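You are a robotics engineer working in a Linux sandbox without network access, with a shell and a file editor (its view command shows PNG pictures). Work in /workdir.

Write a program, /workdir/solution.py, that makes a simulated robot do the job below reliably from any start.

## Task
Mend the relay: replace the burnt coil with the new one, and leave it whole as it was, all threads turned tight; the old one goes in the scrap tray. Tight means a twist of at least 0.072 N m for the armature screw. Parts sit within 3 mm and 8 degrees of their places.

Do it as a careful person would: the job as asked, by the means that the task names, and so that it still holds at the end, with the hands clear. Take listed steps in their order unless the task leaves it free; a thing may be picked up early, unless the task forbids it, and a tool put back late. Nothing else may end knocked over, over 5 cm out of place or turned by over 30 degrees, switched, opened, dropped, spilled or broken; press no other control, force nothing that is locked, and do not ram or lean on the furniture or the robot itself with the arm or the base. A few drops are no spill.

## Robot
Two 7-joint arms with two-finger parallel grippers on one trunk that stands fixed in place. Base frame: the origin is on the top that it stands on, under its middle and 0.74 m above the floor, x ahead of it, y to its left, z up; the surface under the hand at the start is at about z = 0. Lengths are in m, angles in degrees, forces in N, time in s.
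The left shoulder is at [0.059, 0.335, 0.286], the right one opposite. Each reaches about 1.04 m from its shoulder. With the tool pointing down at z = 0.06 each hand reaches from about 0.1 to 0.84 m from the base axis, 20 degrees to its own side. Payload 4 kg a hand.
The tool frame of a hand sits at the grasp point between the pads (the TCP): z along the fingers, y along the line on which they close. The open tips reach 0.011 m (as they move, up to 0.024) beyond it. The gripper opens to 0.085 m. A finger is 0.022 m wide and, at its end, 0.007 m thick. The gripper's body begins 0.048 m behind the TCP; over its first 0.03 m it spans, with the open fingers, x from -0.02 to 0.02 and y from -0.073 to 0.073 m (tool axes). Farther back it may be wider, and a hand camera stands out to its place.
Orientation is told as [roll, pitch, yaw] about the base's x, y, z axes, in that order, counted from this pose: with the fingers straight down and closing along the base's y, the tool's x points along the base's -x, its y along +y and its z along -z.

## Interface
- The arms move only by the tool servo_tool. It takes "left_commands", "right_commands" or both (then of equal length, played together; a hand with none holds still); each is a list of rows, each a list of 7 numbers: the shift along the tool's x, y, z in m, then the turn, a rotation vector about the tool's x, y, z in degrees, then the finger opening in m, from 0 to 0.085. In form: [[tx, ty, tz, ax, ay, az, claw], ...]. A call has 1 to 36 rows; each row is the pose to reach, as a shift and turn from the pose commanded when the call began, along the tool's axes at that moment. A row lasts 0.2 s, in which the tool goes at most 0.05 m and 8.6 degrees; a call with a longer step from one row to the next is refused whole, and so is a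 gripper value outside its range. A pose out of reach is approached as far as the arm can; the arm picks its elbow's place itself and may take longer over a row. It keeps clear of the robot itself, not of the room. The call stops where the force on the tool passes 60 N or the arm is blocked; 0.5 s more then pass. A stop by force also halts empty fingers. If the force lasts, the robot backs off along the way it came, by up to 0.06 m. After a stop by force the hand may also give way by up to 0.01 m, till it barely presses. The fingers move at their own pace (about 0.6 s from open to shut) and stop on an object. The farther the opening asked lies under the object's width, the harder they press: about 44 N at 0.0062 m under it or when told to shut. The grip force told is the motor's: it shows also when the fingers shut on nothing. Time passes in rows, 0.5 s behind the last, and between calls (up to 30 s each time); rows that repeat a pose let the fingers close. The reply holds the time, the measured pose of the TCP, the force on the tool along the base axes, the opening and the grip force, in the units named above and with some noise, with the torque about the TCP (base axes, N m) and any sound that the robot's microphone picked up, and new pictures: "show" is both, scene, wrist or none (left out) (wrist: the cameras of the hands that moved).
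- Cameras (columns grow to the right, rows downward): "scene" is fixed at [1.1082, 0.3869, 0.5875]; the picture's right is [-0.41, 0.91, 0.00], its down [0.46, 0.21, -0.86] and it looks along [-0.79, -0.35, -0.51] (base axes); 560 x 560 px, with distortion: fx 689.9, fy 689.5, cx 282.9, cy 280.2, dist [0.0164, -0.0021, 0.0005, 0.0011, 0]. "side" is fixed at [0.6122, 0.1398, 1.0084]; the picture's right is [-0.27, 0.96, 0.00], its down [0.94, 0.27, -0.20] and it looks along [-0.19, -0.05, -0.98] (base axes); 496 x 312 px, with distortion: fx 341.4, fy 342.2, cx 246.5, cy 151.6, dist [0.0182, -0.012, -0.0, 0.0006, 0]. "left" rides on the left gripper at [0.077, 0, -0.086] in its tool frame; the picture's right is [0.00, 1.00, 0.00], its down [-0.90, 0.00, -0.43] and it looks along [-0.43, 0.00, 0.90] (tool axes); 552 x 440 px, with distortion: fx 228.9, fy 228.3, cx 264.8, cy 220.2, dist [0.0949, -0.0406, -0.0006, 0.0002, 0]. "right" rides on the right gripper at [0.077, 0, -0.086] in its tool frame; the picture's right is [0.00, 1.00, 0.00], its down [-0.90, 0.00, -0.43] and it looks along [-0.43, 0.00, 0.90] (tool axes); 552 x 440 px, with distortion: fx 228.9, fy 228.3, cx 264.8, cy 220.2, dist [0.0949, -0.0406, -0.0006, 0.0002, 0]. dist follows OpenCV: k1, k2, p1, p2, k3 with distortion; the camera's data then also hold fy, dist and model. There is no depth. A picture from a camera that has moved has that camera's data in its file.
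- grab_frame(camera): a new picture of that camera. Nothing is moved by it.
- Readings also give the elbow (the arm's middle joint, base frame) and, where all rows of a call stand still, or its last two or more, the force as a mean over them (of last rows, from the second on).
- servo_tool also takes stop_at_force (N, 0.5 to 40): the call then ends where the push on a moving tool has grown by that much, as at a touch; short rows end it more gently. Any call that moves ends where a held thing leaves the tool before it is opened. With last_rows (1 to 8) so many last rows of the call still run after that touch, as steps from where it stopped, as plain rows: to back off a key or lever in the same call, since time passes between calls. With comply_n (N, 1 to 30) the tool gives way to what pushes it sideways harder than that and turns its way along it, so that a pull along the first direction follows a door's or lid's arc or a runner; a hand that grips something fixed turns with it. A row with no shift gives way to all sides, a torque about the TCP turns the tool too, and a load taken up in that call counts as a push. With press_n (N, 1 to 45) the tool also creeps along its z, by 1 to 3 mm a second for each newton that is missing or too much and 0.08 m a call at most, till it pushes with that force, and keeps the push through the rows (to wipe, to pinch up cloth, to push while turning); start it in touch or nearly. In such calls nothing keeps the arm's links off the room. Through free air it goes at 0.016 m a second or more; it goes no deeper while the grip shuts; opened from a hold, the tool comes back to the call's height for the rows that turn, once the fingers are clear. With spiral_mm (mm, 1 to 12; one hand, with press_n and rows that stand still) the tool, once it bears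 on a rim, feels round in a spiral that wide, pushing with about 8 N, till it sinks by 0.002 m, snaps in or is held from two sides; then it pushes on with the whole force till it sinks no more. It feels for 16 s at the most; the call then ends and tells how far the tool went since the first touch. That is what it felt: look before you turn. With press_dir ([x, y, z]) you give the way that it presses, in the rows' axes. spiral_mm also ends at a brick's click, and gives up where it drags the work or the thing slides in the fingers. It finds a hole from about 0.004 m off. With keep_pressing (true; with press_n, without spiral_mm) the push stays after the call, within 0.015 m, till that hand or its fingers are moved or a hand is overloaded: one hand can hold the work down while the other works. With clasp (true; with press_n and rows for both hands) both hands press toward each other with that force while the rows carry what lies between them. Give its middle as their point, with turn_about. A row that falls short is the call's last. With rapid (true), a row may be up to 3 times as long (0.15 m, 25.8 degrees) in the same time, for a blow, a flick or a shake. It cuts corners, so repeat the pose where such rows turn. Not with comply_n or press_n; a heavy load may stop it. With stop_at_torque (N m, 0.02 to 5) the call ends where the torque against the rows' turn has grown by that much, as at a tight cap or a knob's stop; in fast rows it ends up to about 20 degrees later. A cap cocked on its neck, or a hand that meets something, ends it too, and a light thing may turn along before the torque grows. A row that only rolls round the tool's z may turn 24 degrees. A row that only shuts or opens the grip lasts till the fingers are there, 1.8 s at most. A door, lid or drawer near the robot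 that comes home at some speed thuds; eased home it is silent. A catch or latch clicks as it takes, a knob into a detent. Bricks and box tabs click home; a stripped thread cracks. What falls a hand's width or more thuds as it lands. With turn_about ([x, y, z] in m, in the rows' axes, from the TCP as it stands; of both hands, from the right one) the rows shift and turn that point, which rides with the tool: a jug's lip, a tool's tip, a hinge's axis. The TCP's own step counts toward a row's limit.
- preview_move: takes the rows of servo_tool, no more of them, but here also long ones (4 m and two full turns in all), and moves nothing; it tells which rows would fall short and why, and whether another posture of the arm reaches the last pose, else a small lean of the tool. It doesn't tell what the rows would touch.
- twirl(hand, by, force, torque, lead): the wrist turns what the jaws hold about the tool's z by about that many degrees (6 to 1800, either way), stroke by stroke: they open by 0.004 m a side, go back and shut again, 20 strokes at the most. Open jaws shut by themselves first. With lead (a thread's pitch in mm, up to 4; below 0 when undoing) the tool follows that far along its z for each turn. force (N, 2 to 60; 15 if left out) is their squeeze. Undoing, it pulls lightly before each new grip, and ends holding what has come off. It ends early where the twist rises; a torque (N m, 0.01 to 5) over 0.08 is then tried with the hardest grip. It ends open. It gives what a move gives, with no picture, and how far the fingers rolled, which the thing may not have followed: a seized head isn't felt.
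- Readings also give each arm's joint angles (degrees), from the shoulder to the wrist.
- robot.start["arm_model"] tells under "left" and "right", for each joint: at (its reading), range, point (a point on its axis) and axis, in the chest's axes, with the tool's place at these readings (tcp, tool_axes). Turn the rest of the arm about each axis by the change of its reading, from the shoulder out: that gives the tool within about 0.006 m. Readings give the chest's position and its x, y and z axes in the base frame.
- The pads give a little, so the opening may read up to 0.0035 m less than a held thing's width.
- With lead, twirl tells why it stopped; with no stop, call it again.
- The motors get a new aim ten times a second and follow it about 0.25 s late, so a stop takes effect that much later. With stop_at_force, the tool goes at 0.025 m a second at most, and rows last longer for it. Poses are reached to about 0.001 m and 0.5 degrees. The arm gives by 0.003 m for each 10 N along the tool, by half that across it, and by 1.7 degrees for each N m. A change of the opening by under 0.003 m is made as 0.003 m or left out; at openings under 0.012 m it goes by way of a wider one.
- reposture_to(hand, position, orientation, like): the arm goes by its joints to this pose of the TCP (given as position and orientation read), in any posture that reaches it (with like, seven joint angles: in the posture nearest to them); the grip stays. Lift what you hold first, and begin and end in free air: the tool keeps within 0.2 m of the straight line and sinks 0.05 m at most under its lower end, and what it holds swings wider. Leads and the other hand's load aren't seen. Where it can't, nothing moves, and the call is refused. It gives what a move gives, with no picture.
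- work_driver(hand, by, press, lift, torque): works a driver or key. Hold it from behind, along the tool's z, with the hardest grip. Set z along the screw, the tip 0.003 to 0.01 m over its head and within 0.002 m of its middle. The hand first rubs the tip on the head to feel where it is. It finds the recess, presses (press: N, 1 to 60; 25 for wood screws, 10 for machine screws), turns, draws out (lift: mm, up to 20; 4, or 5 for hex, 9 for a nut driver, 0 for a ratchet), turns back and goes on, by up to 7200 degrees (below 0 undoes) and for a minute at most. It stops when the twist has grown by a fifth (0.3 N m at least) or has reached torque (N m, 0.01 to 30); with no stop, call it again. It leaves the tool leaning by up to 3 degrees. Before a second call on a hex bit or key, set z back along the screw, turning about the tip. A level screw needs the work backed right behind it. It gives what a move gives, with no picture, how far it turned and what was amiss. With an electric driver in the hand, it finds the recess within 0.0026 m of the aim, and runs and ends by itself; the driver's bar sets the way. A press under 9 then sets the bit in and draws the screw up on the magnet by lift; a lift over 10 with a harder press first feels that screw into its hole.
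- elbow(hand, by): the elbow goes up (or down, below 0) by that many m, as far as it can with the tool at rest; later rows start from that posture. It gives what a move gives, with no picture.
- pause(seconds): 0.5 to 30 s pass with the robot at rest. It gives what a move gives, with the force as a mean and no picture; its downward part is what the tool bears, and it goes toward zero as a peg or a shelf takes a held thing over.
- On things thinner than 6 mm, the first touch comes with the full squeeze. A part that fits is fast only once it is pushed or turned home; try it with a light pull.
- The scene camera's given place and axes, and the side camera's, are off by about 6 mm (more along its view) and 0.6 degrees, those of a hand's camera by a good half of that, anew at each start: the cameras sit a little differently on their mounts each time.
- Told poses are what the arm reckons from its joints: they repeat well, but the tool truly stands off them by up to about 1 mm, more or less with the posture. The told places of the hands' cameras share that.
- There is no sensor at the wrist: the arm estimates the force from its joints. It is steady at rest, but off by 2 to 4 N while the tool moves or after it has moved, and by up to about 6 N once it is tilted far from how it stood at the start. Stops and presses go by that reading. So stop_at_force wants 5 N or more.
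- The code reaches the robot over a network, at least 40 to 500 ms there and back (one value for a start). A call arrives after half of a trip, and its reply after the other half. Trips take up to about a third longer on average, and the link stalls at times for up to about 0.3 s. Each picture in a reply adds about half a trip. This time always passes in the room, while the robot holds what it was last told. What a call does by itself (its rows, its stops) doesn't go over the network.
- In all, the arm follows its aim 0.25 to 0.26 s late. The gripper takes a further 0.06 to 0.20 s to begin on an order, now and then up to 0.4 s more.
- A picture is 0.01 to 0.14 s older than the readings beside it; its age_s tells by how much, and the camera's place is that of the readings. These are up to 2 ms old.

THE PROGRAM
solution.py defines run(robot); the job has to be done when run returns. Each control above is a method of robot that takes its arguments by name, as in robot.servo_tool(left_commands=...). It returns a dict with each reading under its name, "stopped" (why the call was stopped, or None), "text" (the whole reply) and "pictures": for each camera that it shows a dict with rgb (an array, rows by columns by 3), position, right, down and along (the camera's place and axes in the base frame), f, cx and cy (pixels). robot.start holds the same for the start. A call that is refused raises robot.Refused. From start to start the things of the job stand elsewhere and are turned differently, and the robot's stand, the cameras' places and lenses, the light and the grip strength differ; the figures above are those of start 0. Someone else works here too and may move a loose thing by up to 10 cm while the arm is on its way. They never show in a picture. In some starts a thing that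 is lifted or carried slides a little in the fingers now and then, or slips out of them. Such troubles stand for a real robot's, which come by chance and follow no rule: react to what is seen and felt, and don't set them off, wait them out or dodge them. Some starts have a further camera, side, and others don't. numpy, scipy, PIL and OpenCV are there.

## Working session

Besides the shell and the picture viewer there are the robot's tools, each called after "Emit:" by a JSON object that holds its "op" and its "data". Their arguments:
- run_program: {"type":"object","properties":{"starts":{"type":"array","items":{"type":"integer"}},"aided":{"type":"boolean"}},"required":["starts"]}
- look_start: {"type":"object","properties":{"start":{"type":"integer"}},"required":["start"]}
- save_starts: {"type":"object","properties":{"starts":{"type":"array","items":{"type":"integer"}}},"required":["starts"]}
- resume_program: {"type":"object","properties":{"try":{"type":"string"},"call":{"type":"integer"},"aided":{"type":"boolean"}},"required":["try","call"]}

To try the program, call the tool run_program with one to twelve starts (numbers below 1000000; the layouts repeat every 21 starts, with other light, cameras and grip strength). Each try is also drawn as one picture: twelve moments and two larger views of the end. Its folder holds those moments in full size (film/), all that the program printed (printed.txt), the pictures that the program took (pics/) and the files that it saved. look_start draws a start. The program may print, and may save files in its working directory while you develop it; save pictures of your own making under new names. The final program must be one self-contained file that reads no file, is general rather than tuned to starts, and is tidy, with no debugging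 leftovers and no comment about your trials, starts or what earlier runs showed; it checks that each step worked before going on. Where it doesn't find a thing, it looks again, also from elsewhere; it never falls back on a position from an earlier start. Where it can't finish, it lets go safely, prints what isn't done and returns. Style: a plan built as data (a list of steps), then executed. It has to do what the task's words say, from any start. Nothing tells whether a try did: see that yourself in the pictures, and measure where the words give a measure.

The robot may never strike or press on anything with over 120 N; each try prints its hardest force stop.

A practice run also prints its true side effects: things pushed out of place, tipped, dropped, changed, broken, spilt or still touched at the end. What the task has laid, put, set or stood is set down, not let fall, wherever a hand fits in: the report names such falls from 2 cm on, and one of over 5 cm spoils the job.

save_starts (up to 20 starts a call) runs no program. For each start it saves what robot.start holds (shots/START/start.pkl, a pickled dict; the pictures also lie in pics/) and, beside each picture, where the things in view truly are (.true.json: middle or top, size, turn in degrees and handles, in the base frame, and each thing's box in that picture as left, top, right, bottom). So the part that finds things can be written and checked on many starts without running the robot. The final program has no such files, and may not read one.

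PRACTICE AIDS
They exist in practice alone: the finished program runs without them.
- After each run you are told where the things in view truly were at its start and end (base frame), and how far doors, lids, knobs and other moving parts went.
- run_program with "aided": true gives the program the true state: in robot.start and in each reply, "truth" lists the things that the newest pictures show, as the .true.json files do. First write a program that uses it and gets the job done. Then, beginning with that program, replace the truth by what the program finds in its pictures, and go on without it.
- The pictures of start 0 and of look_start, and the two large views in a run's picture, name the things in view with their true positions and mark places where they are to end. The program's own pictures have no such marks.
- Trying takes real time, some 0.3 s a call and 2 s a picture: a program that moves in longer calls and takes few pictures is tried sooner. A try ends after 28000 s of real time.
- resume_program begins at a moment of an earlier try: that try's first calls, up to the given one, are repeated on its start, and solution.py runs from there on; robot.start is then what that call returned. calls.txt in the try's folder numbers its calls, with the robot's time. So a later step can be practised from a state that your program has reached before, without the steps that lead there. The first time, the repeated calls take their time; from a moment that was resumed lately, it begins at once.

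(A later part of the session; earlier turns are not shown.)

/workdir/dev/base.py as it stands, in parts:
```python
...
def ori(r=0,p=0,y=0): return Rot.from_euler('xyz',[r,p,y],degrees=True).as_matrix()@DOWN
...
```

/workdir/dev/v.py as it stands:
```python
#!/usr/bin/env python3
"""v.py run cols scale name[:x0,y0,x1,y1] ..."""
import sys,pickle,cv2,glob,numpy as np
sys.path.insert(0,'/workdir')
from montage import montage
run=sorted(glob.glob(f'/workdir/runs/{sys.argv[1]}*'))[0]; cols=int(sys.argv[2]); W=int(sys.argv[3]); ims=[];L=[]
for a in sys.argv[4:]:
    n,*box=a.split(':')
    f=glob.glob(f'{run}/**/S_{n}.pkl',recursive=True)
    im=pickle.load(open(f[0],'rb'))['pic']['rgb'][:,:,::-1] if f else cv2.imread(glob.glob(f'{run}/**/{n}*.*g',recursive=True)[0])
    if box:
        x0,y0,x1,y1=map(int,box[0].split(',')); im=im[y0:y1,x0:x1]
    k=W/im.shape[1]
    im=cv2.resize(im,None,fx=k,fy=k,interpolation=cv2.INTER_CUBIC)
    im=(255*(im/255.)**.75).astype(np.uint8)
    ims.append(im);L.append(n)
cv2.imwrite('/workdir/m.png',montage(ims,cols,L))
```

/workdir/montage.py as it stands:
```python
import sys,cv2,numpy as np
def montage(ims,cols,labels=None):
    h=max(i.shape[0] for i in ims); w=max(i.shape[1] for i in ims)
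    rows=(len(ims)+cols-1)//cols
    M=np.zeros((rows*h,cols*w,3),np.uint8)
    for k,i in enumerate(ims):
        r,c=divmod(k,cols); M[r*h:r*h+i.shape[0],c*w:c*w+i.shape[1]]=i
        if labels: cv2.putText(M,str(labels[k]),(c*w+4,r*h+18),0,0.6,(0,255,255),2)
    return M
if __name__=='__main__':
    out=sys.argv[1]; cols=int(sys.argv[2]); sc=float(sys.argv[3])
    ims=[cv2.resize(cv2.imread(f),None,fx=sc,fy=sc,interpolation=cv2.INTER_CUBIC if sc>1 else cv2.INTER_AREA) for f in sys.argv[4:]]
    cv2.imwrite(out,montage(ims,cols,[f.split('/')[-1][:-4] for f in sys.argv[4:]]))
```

View /workdir/m.png

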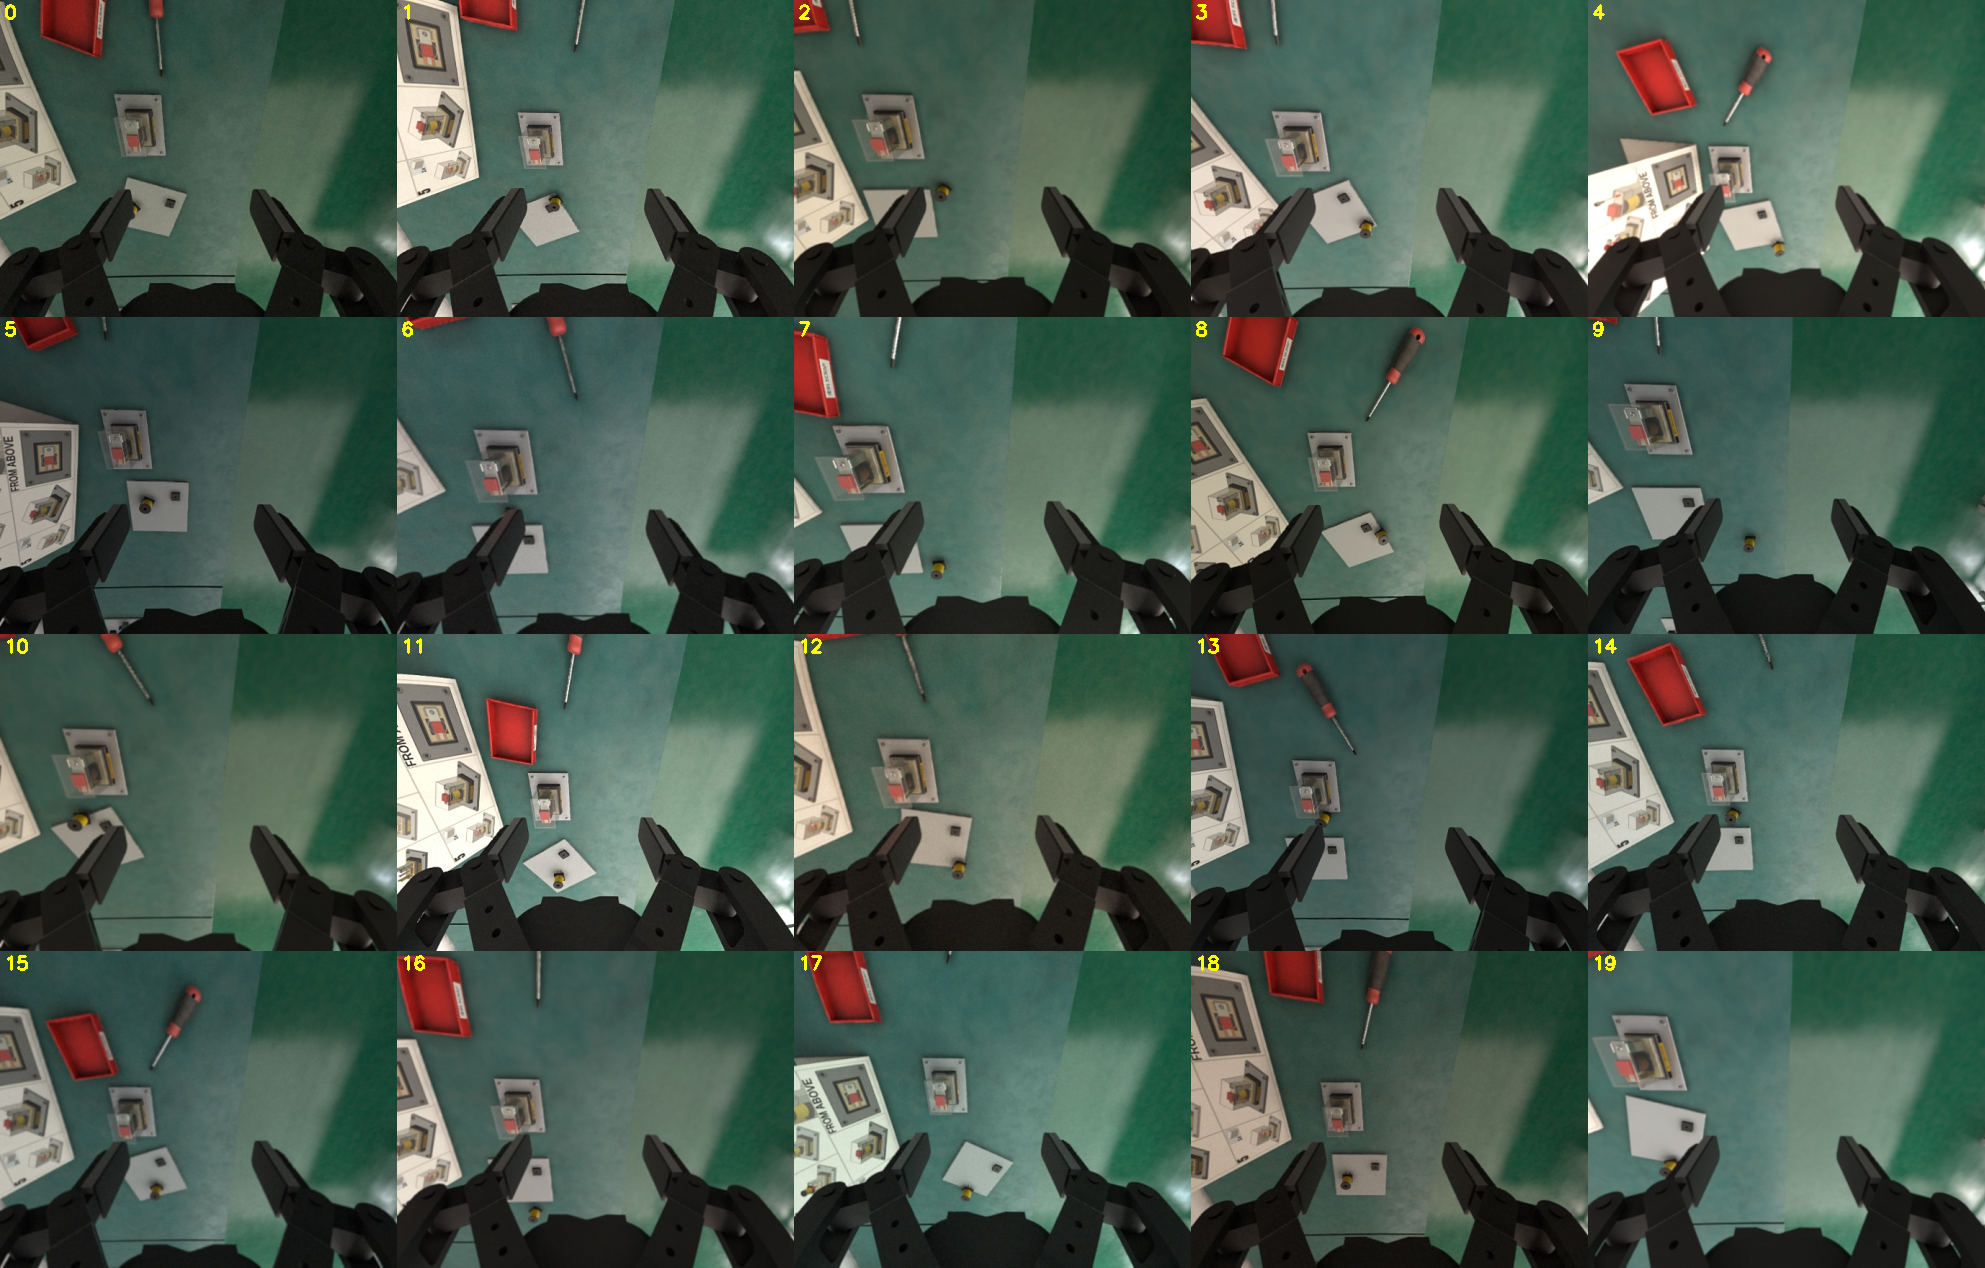

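```bash
cd /workdir; python3 - <<'E'
import pickle,numpy as np,json,sys
sys.path.insert(0,'dev')
from base import *
np.set_printoptions(precision=4,suppress=True,linewidth=200)
st=pickle.load(open('shots/0/start.pkl','rb'))
print([k for k in st])
for h in('left','right'):
    m=st['arm_model'][h]
    print(h,json.dumps(m)[:1500])
for s in range(20):
    st=pickle.load(open(f'shots/{s}/start.pkl','rb'))
    out=[]
    for h in('left','right'):
        p=st['pictures'][h]; R=ori(*st[h+'_orientation']); t=np.array(st[h+'_position'])
        out.append((R.T@(np.array(p['position'])-t),R.T@np.array(p['along']),round(p['f'],1),round(p['cx'],1),round(p['cy'],1)))
    T={t['name']+('' if 'centre' in t else '_top'):t for c in ('scene','side','left','right') for t in json.load(open(f'shots/{s}/pics/000_{c}.true.json'))['things']}
    print(s,*out[0],'|',*[(k[:6],T[k]['centre'][:2],T[k]['yaw']) for k in('relay cover','cross screwdriver','scrap tray','leaflet','coil') if k in T])
E
```

```text
['stopped', 'text', 'time_s', 'left_position', 'left_orientation', 'left_wrist_force', 'left_wrist_torque', 'left_gripper_width', 'left_finger_force', 'left_joint angles', 'left_elbow', 'right_position', 'right_orientation', 'right_wrist_force', 'right_wrist_torque', 'right_gripper_width', 'right_finger_force', 'right_joint angles', 'right_elbow', 'chest position', 'chest axes', 'pictures', 'arm_model']
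left {"at": [-9.63, 12.34, -37.59, 87.7, 7.68, 82.56, 151.96], "range": [[-175.0, 175.0], [-126.0, 126.0], [-175.0, 175.0], [2.0, 145.0], [-175.0, 175.0], [-117.0, 117.0], [-175.0, 175.0]], "point": [[0.06, 0.33, -0.1283], [0.0591, 0.3353, 0.0], [0.1024, 0.3491, 0.2056], [0.1438, 0.351, 0.4119], [0.3229, 0.2474, 0.3856], [0.4153, 0.1975, 0.3718], [0.4153, 0.1977, 0.2044]], "axis": [[0.0, 0.0, -1.0], [-0.1673, 0.9859, 0.0], [0.2107, 0.0358, 0.9769], [0.4549, 0.881, -0.1304], [0.873, -0.47, -0.1301], [0.4743, 0.8804, 0.0022], [0.0005, 0.0023, -1.0]], "slides": [false, false, false, false, false, false, false], "tcp": [0.4153, 0.198, 0.0623], "tool_axes": [[-1.0, 0.0048, -0.0005], [0.0048, 1.0, 0.0023], [0.0005, 0.0023, -1.0]]}
right {"at": [9.25, 7.45, -29.09, 86.31, 3.58, 87.19, 141.67], "range": [[-175.0, 175.0], [-126.0, 126.0], [-175.0, 175.0], [2.0, 145.0], [-175.0, 175.0], [-117.0, 117.0], [-175.0, 175.0]], "point": [[0.06, -0.33, -0.1283], [0.0609, -0.3353, 0.0], [0.0888, -0.3372, 0.2086], [0.1118, -0.3278, 0.4176], [0.2712, -0.1938, 0.4078], [0.3541, -0.1281, 0.4026], [0.3539, -0.1279, 0.2351]], "axis": [[0.0, 0.0, 1.0], [-0.1607, 0.987, 0.0], [-0.128, -0.0208, -0.9916], [-0.6162, 0.7851, 0.063], [-0.7838, -0.6191, 0.0492], [-0.6198, 0.7847, 0.0007], [0.0005, -0.0004, 1.0]], "slides": [false, false, false, false, false, false, false], "tcp": [0.3539, -0.1278, 0.0931], "tool_axes": [[-1.0, 0.0005, 0.0005], [0.0005, 1.0, 0.0004], [-0.0005, 0.0004, -1.0]]}
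0 [ 0.0773  0.0006 -0.0859] [-0.4307  0.0007  0.9025] 228.9 264.8 220.2 | ('relay ', [0.45, 0.07], -180.0) ('cross ', [0.232, 0.132], 0.0) ('scrap ', [0.221, -0.025], 161.0) ('leafle', [0.414, -0.254], -177.0) ('coil', [0.709, 0.01], -149.0)
1 [ 0.0764  0.0007 -0.086 ] [-0.431   0.      0.9024] 228.9 264.8 220.2 | ('relay ', [0.5, 0.07], 180.0) ('cross ', [0.188, 0.196], -14.0) ('scrap ', [0.178, 0.007], 171.0) ('leafle', [0.401, -0.2], 170.0) ('coil', [0.71, 0.095], 120.0)
2 [ 0.0768 -0.0009 -0.0858] [-0.4297 -0.0004  0.903 ] 228.9 264.8 220.2 | ('relay ', [0.5, 0.07], 180.0) ('cross ', [0.23, 0.053], -6.0) ('scrap ', [0.242, -0.063], -178.0) ('leafle', [0.59, -0.188], -177.0) ('coil', [0.681, 0.166], 48.0)
3 [ 0.0764 -0.0005 -0.086 ] [-0.4292  0.0016  0.9032] 228.9 264.8 220.2 | ('relay ', [0.55, 0.07], 180.0) ('cross ', [0.243, 0.083], -11.0) ('scrap ', [0.28, -0.044], 174.0) ('leafle', [0.654, -0.182], -161.0) ('coil', [0.825, 0.22], -122.0)
4 [ 0.076  -0.0001 -0.0859] [-0.4302 -0.0013  0.9027] 228.9 264.8 220.2 | ('relay ', [0.55, 0.12], 180.0) ('cross ', [0.332, 0.174], -36.0) ('scrap ', [0.31, -0.008], -167.0) ('leafle', [0.669, -0.081], 176.0) ('coil', [0.864, 0.262], 140.0)
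5 [ 0.0759  0.     -0.0859] [-0.4306 -0.001   0.9026] 228.9 264.8 220.2 | ('relay ', [0.5, 0.12], 180.0) ('scrap ', [0.229, -0.014], -163.0) ('leafle', [0.63, -0.154], 163.0) ('coil', [0.692, 0.152], 61.0)
6 [ 0.0779 -0.0004 -0.0861] [-0.4304 -0.0027  0.9027] 228.9 264.8 220.2 | ('relay ', [0.55, 0.07], -180.0) ('cross ', [0.314, 0.207], 15.0) ('scrap ', [0.232, 0.01], -170.0) ('leafle', [0.436, -0.235], -168.0) ('coil', [0.691, 0.051], -112.0)
7 [ 0.0782 -0.0005 -0.086 ] [-0.431   0.001   0.9024] 228.9 264.8 220.2 | ('relay ', [0.5, 0.07], 180.0) ('cross ', [0.228, 0.203], -25.0) ('scrap ', [0.329, -0.003], 169.0) ('leafle', [0.46, -0.241], -166.0) ('coil', [0.843, 0.182], -175.0)
8 [ 0.0777 -0.0005 -0.0859] [-0.4294 -0.0003  0.9031] 228.9 264.8 220.2 | ('relay ', [0.5, 0.07], 180.0) ('cross ', [0.31, 0.224], -34.0) ('scrap ', [0.238, -0.035], 150.0) ('leafle', [0.572, -0.239], -166.0) ('coil', [0.764, 0.204], 30.0)
9 [ 0.0756  0.0007 -0.0844] [-0.4272 -0.0003  0.9041] 228.9 264.8 220.2 | ('relay ', [0.4, 0.07], 180.0) ('cross ', [0.167, 0.129], -12.0) ('scrap ', [0.14, 0.002], 166.0) ('leafle', [0.406, -0.237], -165.0) ('coil', [0.79, 0.258], -97.0)
10 [ 0.0771  0.0013 -0.0861] [-0.4313 -0.0003  0.9022] 228.9 264.8 220.2 | ('relay ', [0.5, 0.07], 180.0) ('cross ', [0.286, 0.162], 32.0) ('scrap ', [0.195, -0.072], 177.0) ('leafle', [0.494, -0.228], 177.0) ('coil', [0.647, -0.001], -1.0)
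11 [ 0.0757 -0.0006 -0.0858] [-0.4307  0.001   0.9025] 228.9 264.8 220.2 | ('relay ', [0.55, 0.12], 180.0) ('cross ', [0.217, 0.202], -14.0) ('scrap ', [0.369, 0.051], 170.0) ('leafle', [0.475, -0.143], -178.0) ('coil', [0.875, 0.126], -85.0)
12 [ 0.0769 -0.0007 -0.0859] [-0.4314  0.0003  0.9023] 228.9 264.8 220.2 | ('relay ', [0.45, 0.07], 180.0) ('cross ', [0.201, 0.111], 11.0) ('scrap ', [0.135, 0.002], -175.0) ('leafle', [0.402, -0.194], 173.0) ('coil', [0.753, 0.167], 152.0)
13 [ 0.0775 -0.0009 -0.086 ] [-0.43    0.0013  0.9029] 228.9 264.8 220.2 | ('relay ', [0.5, 0.07], -180.0) ('cross ', [0.314, 0.136], 29.0) ('scrap ', [0.187, -0.031], -167.0) ('leafle', [0.481, -0.242], 170.0) ('coil', [0.593, 0.078], -111.0)
14 [ 0.0769  0.0009 -0.0862] [-0.4308  0.0022  0.9024] 228.9 264.8 220.2 | ('relay ', [0.5, 0.07], 180.0) ('cross ', [0.155, 0.167], 24.0) ('scrap ', [0.288, -0.022], -164.0) ('leafle', [0.458, -0.235], -175.0) ('coil', [0.624, 0.076], 51.0)
15 [ 0.0769 -0.0003 -0.0862] [-0.4287  0.0008  0.9035] 228.9 264.8 220.2 | ('relay ', [0.5, 0.12], 180.0) ('cross ', [0.294, 0.24], -35.0) ('scrap ', [0.325, 0.039], -172.0) ('leafle', [0.447, -0.178], 176.0) ('coil', [0.794, 0.16], -53.0)
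16 [ 0.0774 -0.0002 -0.0857] [-0.4295 -0.0006  0.9031] 228.9 264.8 220.2 | ('relay ', [0.5, 0.07], 180.0) ('cross ', [0.167, 0.162], -10.0) ('scrap ', [0.256, -0.057], 175.0) ('leafle', [0.538, -0.247], 176.0) ('coil', [0.926, 0.057], -133.0)
17 [ 0.0761 -0.0005 -0.0858] [-0.4292  0.001   0.9032] 228.9 264.8 220.2 | ('relay ', [0.4, 0.07], -180.0) ('scrap ', [0.178, -0.118], -178.0) ('leafle', [0.533, -0.209], -178.0) ('coil', [0.812, 0.11], -122.0)
18 [ 0.0767 -0.0012 -0.086 ] [-0.4301  0.0001  0.9028] 228.9 264.8 220.2 | ('relay ', [0.55, 0.07], 180.0) ('cross ', [0.289, 0.162], -17.0) ('scrap ', [0.219, 0.009], 174.0) ('leafle', [0.45, -0.2], 179.0) ('coil', [0.826, 0.061], -95.0)
19 [ 0.0775  0.0002 -0.0861] [-0.4304 -0.0007  0.9027] 228.9 264.8 220.2 | ('relay ', [0.5, 0.07], 180.0) ('scrap ', [0.254, 0.007], -172.0) ('leafle', [0.483, -0.224], -179.0) ('coil', [0.813, 0.035], 101.0)
```

```bash
cd /workdir; for r in 016 017 018; do echo == $r; sed -n '/^def run/,$p' runs/${r}*/solution.py | head -60; cut -c1-210 runs/${r}*/printed.txt | head -40; done
```

```text
== 016
def run(robot):
    b=Bot(robot); L='left'
    b.go('right',A(.3,-.3,.45))
    b.go(L,A(.425,.07,.25),ori(0,0,0)); J(b,L)
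    def turn(a):
        t=b.last['time_s']
        b.servo(L,[[0,0,0,0,0,a*k/3,.085] for k in range(1,4)]); Ls=b.last
        print(round(Ls['time_s']-t,1),Ls['left_position'],Ls['left_orientation'],Ls['left_joint angles'],Ls['left_elbow'],Ls['left_wrist_force'][2],Ls['left_wrist_torque'][2])
    turn(45)
    for i in range(7): turn(-45)
    for i in range(7): turn(45)
    for i in range(3): turn(-45)
   joints left [10.6, 26.7, -37.5, 88.8, 17.0, 70.5, 129.4] [0.2429, 0.3029, 0.6639]
1.5 [0.4253, 0.07, 0.2501] [0.1, -0.3, -45.3] [-5.4, 40.2, -72.7, 88.8, 39.0, 79.6, 154.9] [0.325, 0.365, 0.6112] 2.0 -0.06
1.6 [0.4256, 0.0698, 0.2505] [-0.1, -0.1, 0.2] [10.4, 26.4, -37.5, 89.0, 16.8, 70.1, 129.2] [0.2422, 0.304, 0.664] 0.8 -0.08
1.5 [0.4253, 0.0697, 0.2502] [0.1, 0.2, 45.4] [33.9, 22.0, -1.9, 89.7, 0.6, 68.4, 98.8] [0.194, 0.247, 0.676] 0.8 -0.01
1.7 [0.4249, 0.0695, 0.2497] [-0.3, 0.1, 90.3] [58.3, 23.3, 33.2, 91.2, -13.4, 69.2, 67.2] [0.1551, 0.1889, 0.6711] 1.1 -0.14
1.7 [0.4252, 0.0697, 0.2501] [0.1, 0.1, 135.3] [73.3, 29.7, 59.3, 91.5, -26.4, 74.0, 34.8] [0.129, 0.128, 0.649] 1.7 -0.1
1.5 [0.4252, 0.0698, 0.2499] [0.0, 0.2, 180.0] [79.0, 35.5, 72.7, 91.7, -34.4, 78.4, -2.2] [0.1169, 0.0871, 0.6252] 0.3 0.08
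1.6 [0.4257, 0.0702, 0.2505] [0.0, -0.1, -134.8] [81.6, 43.8, 86.2, 91.5, -43.8, 86.4, -38.5] [0.1139, 0.0392, 0.585] 0.9 -0.07
1.7 [0.4251, 0.0693, 0.25] [0.0, -0.1, -89.8] [81.9, 52.2, 97.2, 91.6, -51.9, 94.8, -76.3] [0.12, -0.001, 0.539] 0.9 -0.07
1.5 [0.4256, 0.0701, 0.2502] [-0.1, 0.3, -135.2] [76.2, 32.1, 65.3, 91.3, -29.5, 75.9, -51.6] [0.124, 0.1101, 0.6391] 1.4 -0.07
1.6 [0.4255, 0.0698, 0.2507] [-0.1, -0.1, 179.8] [55.7, 23.1, 29.5, 90.5, -11.8, 69.7, -23.8] [0.1601, 0.1949, 0.672] 0.8 -0.09
1.5 [0.4259, 0.0703, 0.2507] [-0.3, -0.1, 135.0] [31.6, 22.1, -5.4, 89.6, 2.5, 68.4, 7.4] [0.1971, 0.2521, 0.6761] 1.0 -0.13
1.6 [0.4258, 0.0706, 0.2503] [-0.3, -0.2, 89.7] [8.3, 27.4, -41.2, 88.9, 19.1, 70.8, 37.6] [0.249, 0.309, 0.6611] 0.5 0.02
1.7 [0.4261, 0.0702, 0.2504] [-0.3, 0.1, 44.9] [-2.4, 35.1, -62.8, 88.7, 31.9, 75.6, 71.0] [0.2969, 0.3492, 0.6331] 0.5 0.0
1.6 [0.4253, 0.0705, 0.2496] [-0.2, 0.0, 0.1] [-6.2, 42.3, -75.9, 88.7, 41.3, 81.4, 107.5] [0.3362, 0.3701, 0.601] 0.8 -0.07
1.6 [0.4256, 0.0703, 0.2497] [0.0, -0.3, -45.2] [-7.2, 52.9, -91.2, 88.7, 53.1, 91.5, 142.6] [0.3881, 0.383, 0.5449] -1.1 -0.04
1.7 [0.4253, 0.0701, 0.2501] [-0.1, -0.2, 0.3] [-0.9, 33.5, -59.3, 88.8, 29.6, 74.5, 117.6] [0.2869, 0.342, 0.6401] -1.1 -0.15
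1.6 [0.4253, 0.0709, 0.2493] [0.0, 0.2, 45.5] [18.9, 23.8, -23.5, 89.5, 9.7, 68.7, 90.4] [0.221, 0.281, 0.672] 1.8 -0.05
1.5 [0.4252, 0.07, 0.2499] [0.1, -0.2, 90.2] [43.3, 21.9, 11.3, 90.1, -4.4, 68.5, 58.6] [0.1793, 0.2261, 0.6761] 0.2 -0.04
== 017
def run(robot):
    b=Bot(robot); T=b.truth; L='left'; R='right'; W=Watch(b); W('start')
    LO,HI=20,200
    b.go(L,A(.425,.07,.256),ori(0,0,LO)); 
    z=.25
    def stroke(sign,rate):
        nonlocal z
        y0,y1=(LO,HI) if sign<0 else (HI,LO)
        b.go(L,A(.425,.07,z+.004),ori(0,0,y0)); W('go')
        b.rel(L,A(0,0,-.008),step=.0007,stop_at_force=5); W('touch'); zt=b.pose(L)[0][2]; s0=T['armature screw']['yaw']
        n=int(180/rate)
        b.servo(L,[[0,0,0,0,0,0,0]]*2+[[0,0,0,0,0,sign*180*k/n,0] for k in range(1,n+1)],press_n=6); W('turn')
        z=b.pose(L)[0][2]
        print(sign,round(zt,4),z,'d',(T['armature screw']['yaw']-s0)%360,T['armature screw']['centre'][2],b.last['left_wrist_force'][2],b.last['left_wrist_torque'][2],b.last['left_joint angles'][2::4])
        b.servo(L,[[0,0,-.003,0,0,0,0]]+[[0,0,-.006,0,0,0,0]]*2+[[0,0,-.006,0,0,-sign*22.5*k,0] for k in range(1,9)]); W('back')
    for i in range(15):
        stroke(-1,10)
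        if z<.24: return
    b.go(L,A(.425,.07,z+.006),ori(0,0,110))
    for i in range(16):
        stroke(1,10)
        if z<.24 or b.last['left_wrist_torque'][2]>.3: return
start 123.0 off [ 0.3 -3.6 65.7] 87 z 0.2587 yaw 0.0 w 0.0296 F [1.4, -0.5, -0.7] Tz 0.1 scr 0.077 -180.0 
turn 135.2 off [-1.1 -3.7 64.6] 87 z 0.2486 yaw -160.0 w 0.0296 F [0.6, 0.7, 6.1] Tz 0.07 scr 0.078 -67.0 
-1 0.2499 0.2486 d 113.0 0.078 6.1 0.07 [-26.0, -65.9]
back 139.7 off [ 0.9 -3.8 65.2] 86 z 0.2532 yaw 20.0 w 0.0296 F [1.2, -0.2, 0.0] Tz -0.03 scr 0.078 -66.0 
-1 0.2491 0.2492 d 179.0 0.078 5.6 -0.05 [-34.0, -69.3]
turn 163.9 off [-0.5 -2.8 65.4] 86 z 0.2494 yaw -160.1 w 0.0296 F [0.2, 1.4, 5.2] Tz -0.01 scr 0.079 -67.0 
-1 0.2506 0.2494 d 179.0 0.079 5.2 -0.01 [-40.8, -72.5]
-1 0.2498 0.2501 d 180.0 0.079 5.3 0.11 [-40.7, -72.4]
-1 0.2503 0.2504 d 180.0 0.079 4.3 0.03 [-40.7, -72.4]
back 196.7 off [ 0.9 -3.5 65.9] 86 z 0.2539 yaw 20.0 w 0.0292 F [2.0, -1.2, -1.0] Tz 0.07 scr 0.079 -67.0 
-1 0.2508 0.2509 d 180.0 0.08 4.5 -0.01 [-40.1, -72.4]
-1 0.251 0.251 d 180.0 0.08 6.6 -0.01 [-40.1, -71.8]
-1 0.2515 0.2516 d 180.0 0.081 5.5 -0.04 [-43.0, -73.8]
turn 249.7 off [-1.2 -3.5 65. ] 86 z 0.252 yaw -160.1 w 0.0292 F [1.3, 1.5, 5.7] Tz -0.08 scr 0.081 -66.0 
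-1 0.2519 0.252 d 180.0 0.081 5.7 -0.08 [-39.3, -71.9]
back 254.0 off [ 0.5 -3.9 61.2] 87 z 0.2562 yaw 19.8 w 0.0292 F [1.5, 0.7, 0.6] Tz 0.02 scr 0.081 -66.0 
turn 264.7 off [-1.  -3.4 61.3] 87 z 0.2493 yaw -160.0 w 0.0292 F [1.3, -1.4, 4.5] Tz -0.01 scr 0.081 72.0 
-1 0.2496 0.2493 d 138.0 0.081 4.5 -0.01 [-42.3, -73.3]
-1 0.2495 0.2486 d 137.0 0.082 5.7 0.12 [-38.1, -71.1]
go 284.4 off [ 0.8 -3.4 61.4] 87 z 0.2524 yaw 20.0 w 0.0292 F [1.2, -1.2, -0.1] Tz -0.07 scr 0.082 -150.0 
-1 0.2491 0.2492 d 179.0 0.082 6.2 -0.13 [-41.3, -72.8]
turn 307.8 off [-0.7 -3.5 61.3] 86 z 0.2493 yaw -160.0 w 0.0292 F [1.9, 0.2, 4.7] Tz 0.02 scr 0.082 -151.0 
-1 0.2493 0.2493 d 179.0 0.082 4.7 0.02 [-37.2, -70.8]
-1 0.2499 0.2496 d 180.0 0.082 5.8 -0.13 [-42.3, -73.3]
go 328.1 off [ 0.8 -3.3 61.9] 87 z 0.2539 yaw 19.8 w 0.0292 F [1.6, 0.9, 0.9] Tz 0.08 scr 0.082 30.0 
-1 0.2498 0.2495 d 180.0 0.082 6.6 -0.1 [-38.3, -71.1]
touch 351.0 off [-0.7 -3.4 61.2] 87 z 0.2492 yaw -160.3 w 0.0292 F [0.5, 0.8, 2.5] Tz 0.13 scr 0.082 -151.0 
turn 357.0 off [ 0.7 -3.5 61.3] 87 z 0.2493 yaw 19.8 w 0.0292 F [1.1, 0.9, 4.0] Tz 0.01 scr 0.082 33.0 
1 0.2492 0.2493 d 184.0 0.082 4.0 0.01 [-85.8, 80.9]
back 361.0 off [-0.7 -2.5 60.8] 87 z 0.2538 yaw -160.4 w 0.0292 F [1.5, -1.5, -0.4] Tz 0.02 scr 0.082 34.0 
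turn 371.2 off [ 0.3 -3.9 61.4] 87 z 0.2484 yaw 20.5 w 0.0292 F [1.9, 2.0, 5.0] Tz 0.02 scr 0.082 -145.0 
1 0.2494 0.2484 d 182.0 0.082 5.0 0.02 [5.0, 126.2]
back 375.3 off [-0.3 -2.  61.1] 87 z 0.2521 yaw -159.8 w 0.0292 F [2.2, 0.6, -1.1] Tz -0.02 scr 0.082 -146.0 
turn 384.7 off [-0.5 -5.2 61.3] 87 z 0.2483 yaw 19.8 w 0.0292 F [2.3, 2.3, 4.7] Tz -0.06 scr 0.081 120.0 
1 0.2514 0.2483 d 266.0 0.081 4.7 -0.06 [38.3, 140.1]
back 389.0 off [-0.1 -2.3 60.8] 87 z 0.2528 yaw -160.1 w 0.0292 F [0.5, -1.5, 0.3] Tz -0.04 scr 0.081 120.0 
turn 398.4 off [ 0.4 -4.9 60.9] 87 z 0.2479 yaw 20.0 w 0.0292 F [1.1, 1.4, 4.1] Tz -0.13 scr 0.081 28.0 
1 0.2513 0.2479 d 268.0 0.081 4.1 -0.13 [36.6, 139.1]
back 402.7 off [-0.4 -2.  61. ] 87 z 0.252 yaw -159.8 w 0.0292 F [2.5, -1.2, -0.5] Tz 0.01 scr 0.081 28.0 
turn 412.6 off [-0.1 -4.9 60.5] 87 z 0.2475 yaw 19.9 w 0.0292 F [1.3, -0.8, 5.1] Tz -0.06 scr 0.081 -150.0 
== 018
def run(robot):
    b=Bot(robot); T=b.truth; L='left'; R='right'; W=Watch(b); W('start')
    def j(tag): print(tag,b.last['time_s'],b.last['left_position'],b.last['left_orientation'],b.last['left_joint angles'])
    b.go(L,A(.425,.07,.256),ori(0,0,20)); j('go')
    q=b.last['left_joint angles']
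    for i in range(4):
        b.rel(L,A(0,0,-.008),step=.0007,stop_at_force=5)
        b.servo(L,[[0,0,0,0,0,0,0]]*2+[[0,0,0,0,0,-10*k,0] for k in range(1,19)],press_n=6); j('turn')
        b.servo(L,[[0,0,-.003,0,0,0,0]]+[[0,0,-.007,0,0,0,0]]*2); W('lift')
        if i<2: b.servo(L,[[0,0,0,0,0,22.5*k,0] for k in range(1,9)])
        else: b.note(robot.reposture_to(hand=L,position=[.425,.07,.256],orientation=[0,0,20],like=q))
        W('back'); j('back')
    b.rel(L,A(0,0,.01))
    for step in (5,10,24):
        n=120//step
        b.servo(L,[[0,0,0,0,0,-step*k,0] for k in range(1,n+1)]); j(f'free{step}')
        b.servo(L,[[0,0,0,0,0,step*k,0] for k in range(1,n+1)]); j(f'free{step}')
    b.servo(L,[[0,0,0,0,0,-10*k,0] for k in range(1,13)],stop_at_torque=2); j('sat')
    b.servo(L,[[0,0,0,0,0,10*k,0] for k in range(1,13)],comply_n=20); j('comply')
start 123.0 off [ 0.3 -3.6 65.7] 87 z 0.2587 yaw 0.0 w 0.0296 F [1.4, -0.5, -0.7] Tz 0.1 scr 0.077 -180.0 
go 124.7 [0.425, 0.07, 0.2563] [-0.2, 0.0, 20.1] [-6.1, 41.7, -75.8, 87.9, 40.6, 82.0, 88.1]
turn 134.1 [0.4247, 0.0702, 0.2488] [-0.2, 0.4, -159.9] [18.0, 24.1, -25.6, 89.6, 11.4, 68.8, -65.9]
back 139.4 [0.4252, 0.0697, 0.2538] [-0.2, -0.1, 20.1] [-7.1, 47.7, -84.6, 88.2, 47.7, 87.1, 81.9]
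turn 148.4 [0.4245, 0.0704, 0.249] [-0.1, 0.4, -159.8] [12.9, 25.5, -33.7, 89.5, 15.2, 69.5, -69.5]
back 153.8 [0.4251, 0.0692, 0.2538] [-0.1, -0.2, 20.0] [-6.8, 52.6, -91.3, 88.1, 52.8, 92.1, 77.6]
turn 162.7 [0.4253, 0.0704, 0.2496] [-0.2, 0.2, -159.6] [8.8, 27.2, -40.5, 89.0, 18.7, 70.6, -72.9]
back 173.5 [0.4249, 0.0702, 0.2557] [0.1, 0.2, 20.2] [-5.8, 41.6, -75.3, 87.6, 40.2, 82.1, 88.3]
turn 183.4 [0.425, 0.0696, 0.2495] [-0.2, 0.2, -160.1] [18.2, 24.2, -25.4, 89.2, 11.1, 69.1, -65.6]
back 193.8 [0.4248, 0.07, 0.2563] [0.0, 0.1, 20.3] [-5.6, 40.8, -74.1, 87.7, 39.3, 81.5, 88.9]
free5 200.9 [0.4251, 0.0701, 0.2659] [-0.1, 0.0, 139.8] [6.8, 27.2, -43.9, 87.0, 19.5, 73.6, -12.9]
free5 206.6 [0.4253, 0.0701, 0.2654] [-0.1, -0.1, 20.2] [-5.7, 40.3, -74.7, 86.7, 39.1, 82.6, 89.3]
free10 210.0 [0.4253, 0.07, 0.2656] [0.1, 0.1, 140.1] [6.9, 27.0, -43.4, 87.1, 19.0, 73.3, -12.8]
free10 213.3 [0.4254, 0.0698, 0.2662] [0.2, -0.1, 20.0] [-5.3, 40.3, -74.5, 86.3, 39.0, 83.1, 89.6]
free24 216.5 [0.4262, 0.0706, 0.2656] [-0.1, -0.2, 139.8] [45.0, 21.3, 14.0, 88.2, -5.2, 71.4, 10.0]
free24 219.0 [0.4267, 0.0708, 0.2656] [-0.1, -0.1, 20.3] [-5.9, 40.7, -75.3, 86.5, 39.5, 83.0, 89.1]
sat 223.0 [0.4249, 0.0703, 0.2651] [0.0, -0.1, 139.9] [6.4, 27.4, -44.5, 87.0, 19.7, 73.8, -13.2]
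comply 227.1 [0.4249, 0.07, 0.2654] [-0.1, -0.2, 19.9] [-5.3, 39.1, -72.9, 86.8, 37.7, 81.7, 90.7]
```

```bash
cd /workdir; python3 dev/v.py 019 3 640 rel1:175,100,355,300 rel3:150,110,380,290 rel5:175,85,355,285 rel2:165,130,365,270 rel6:150,80,370,290 rel8:160,90,370,290; cp m.png m1.png; python3 dev/v.py 010 3 640 bare:150,100,380,330 empty:150,100,380,330 empty2:150,100,380,330 empty3:150,100,380,330 lifted:130,130,400,400 down2:130,130,400,400
```

```text
(no output)
```

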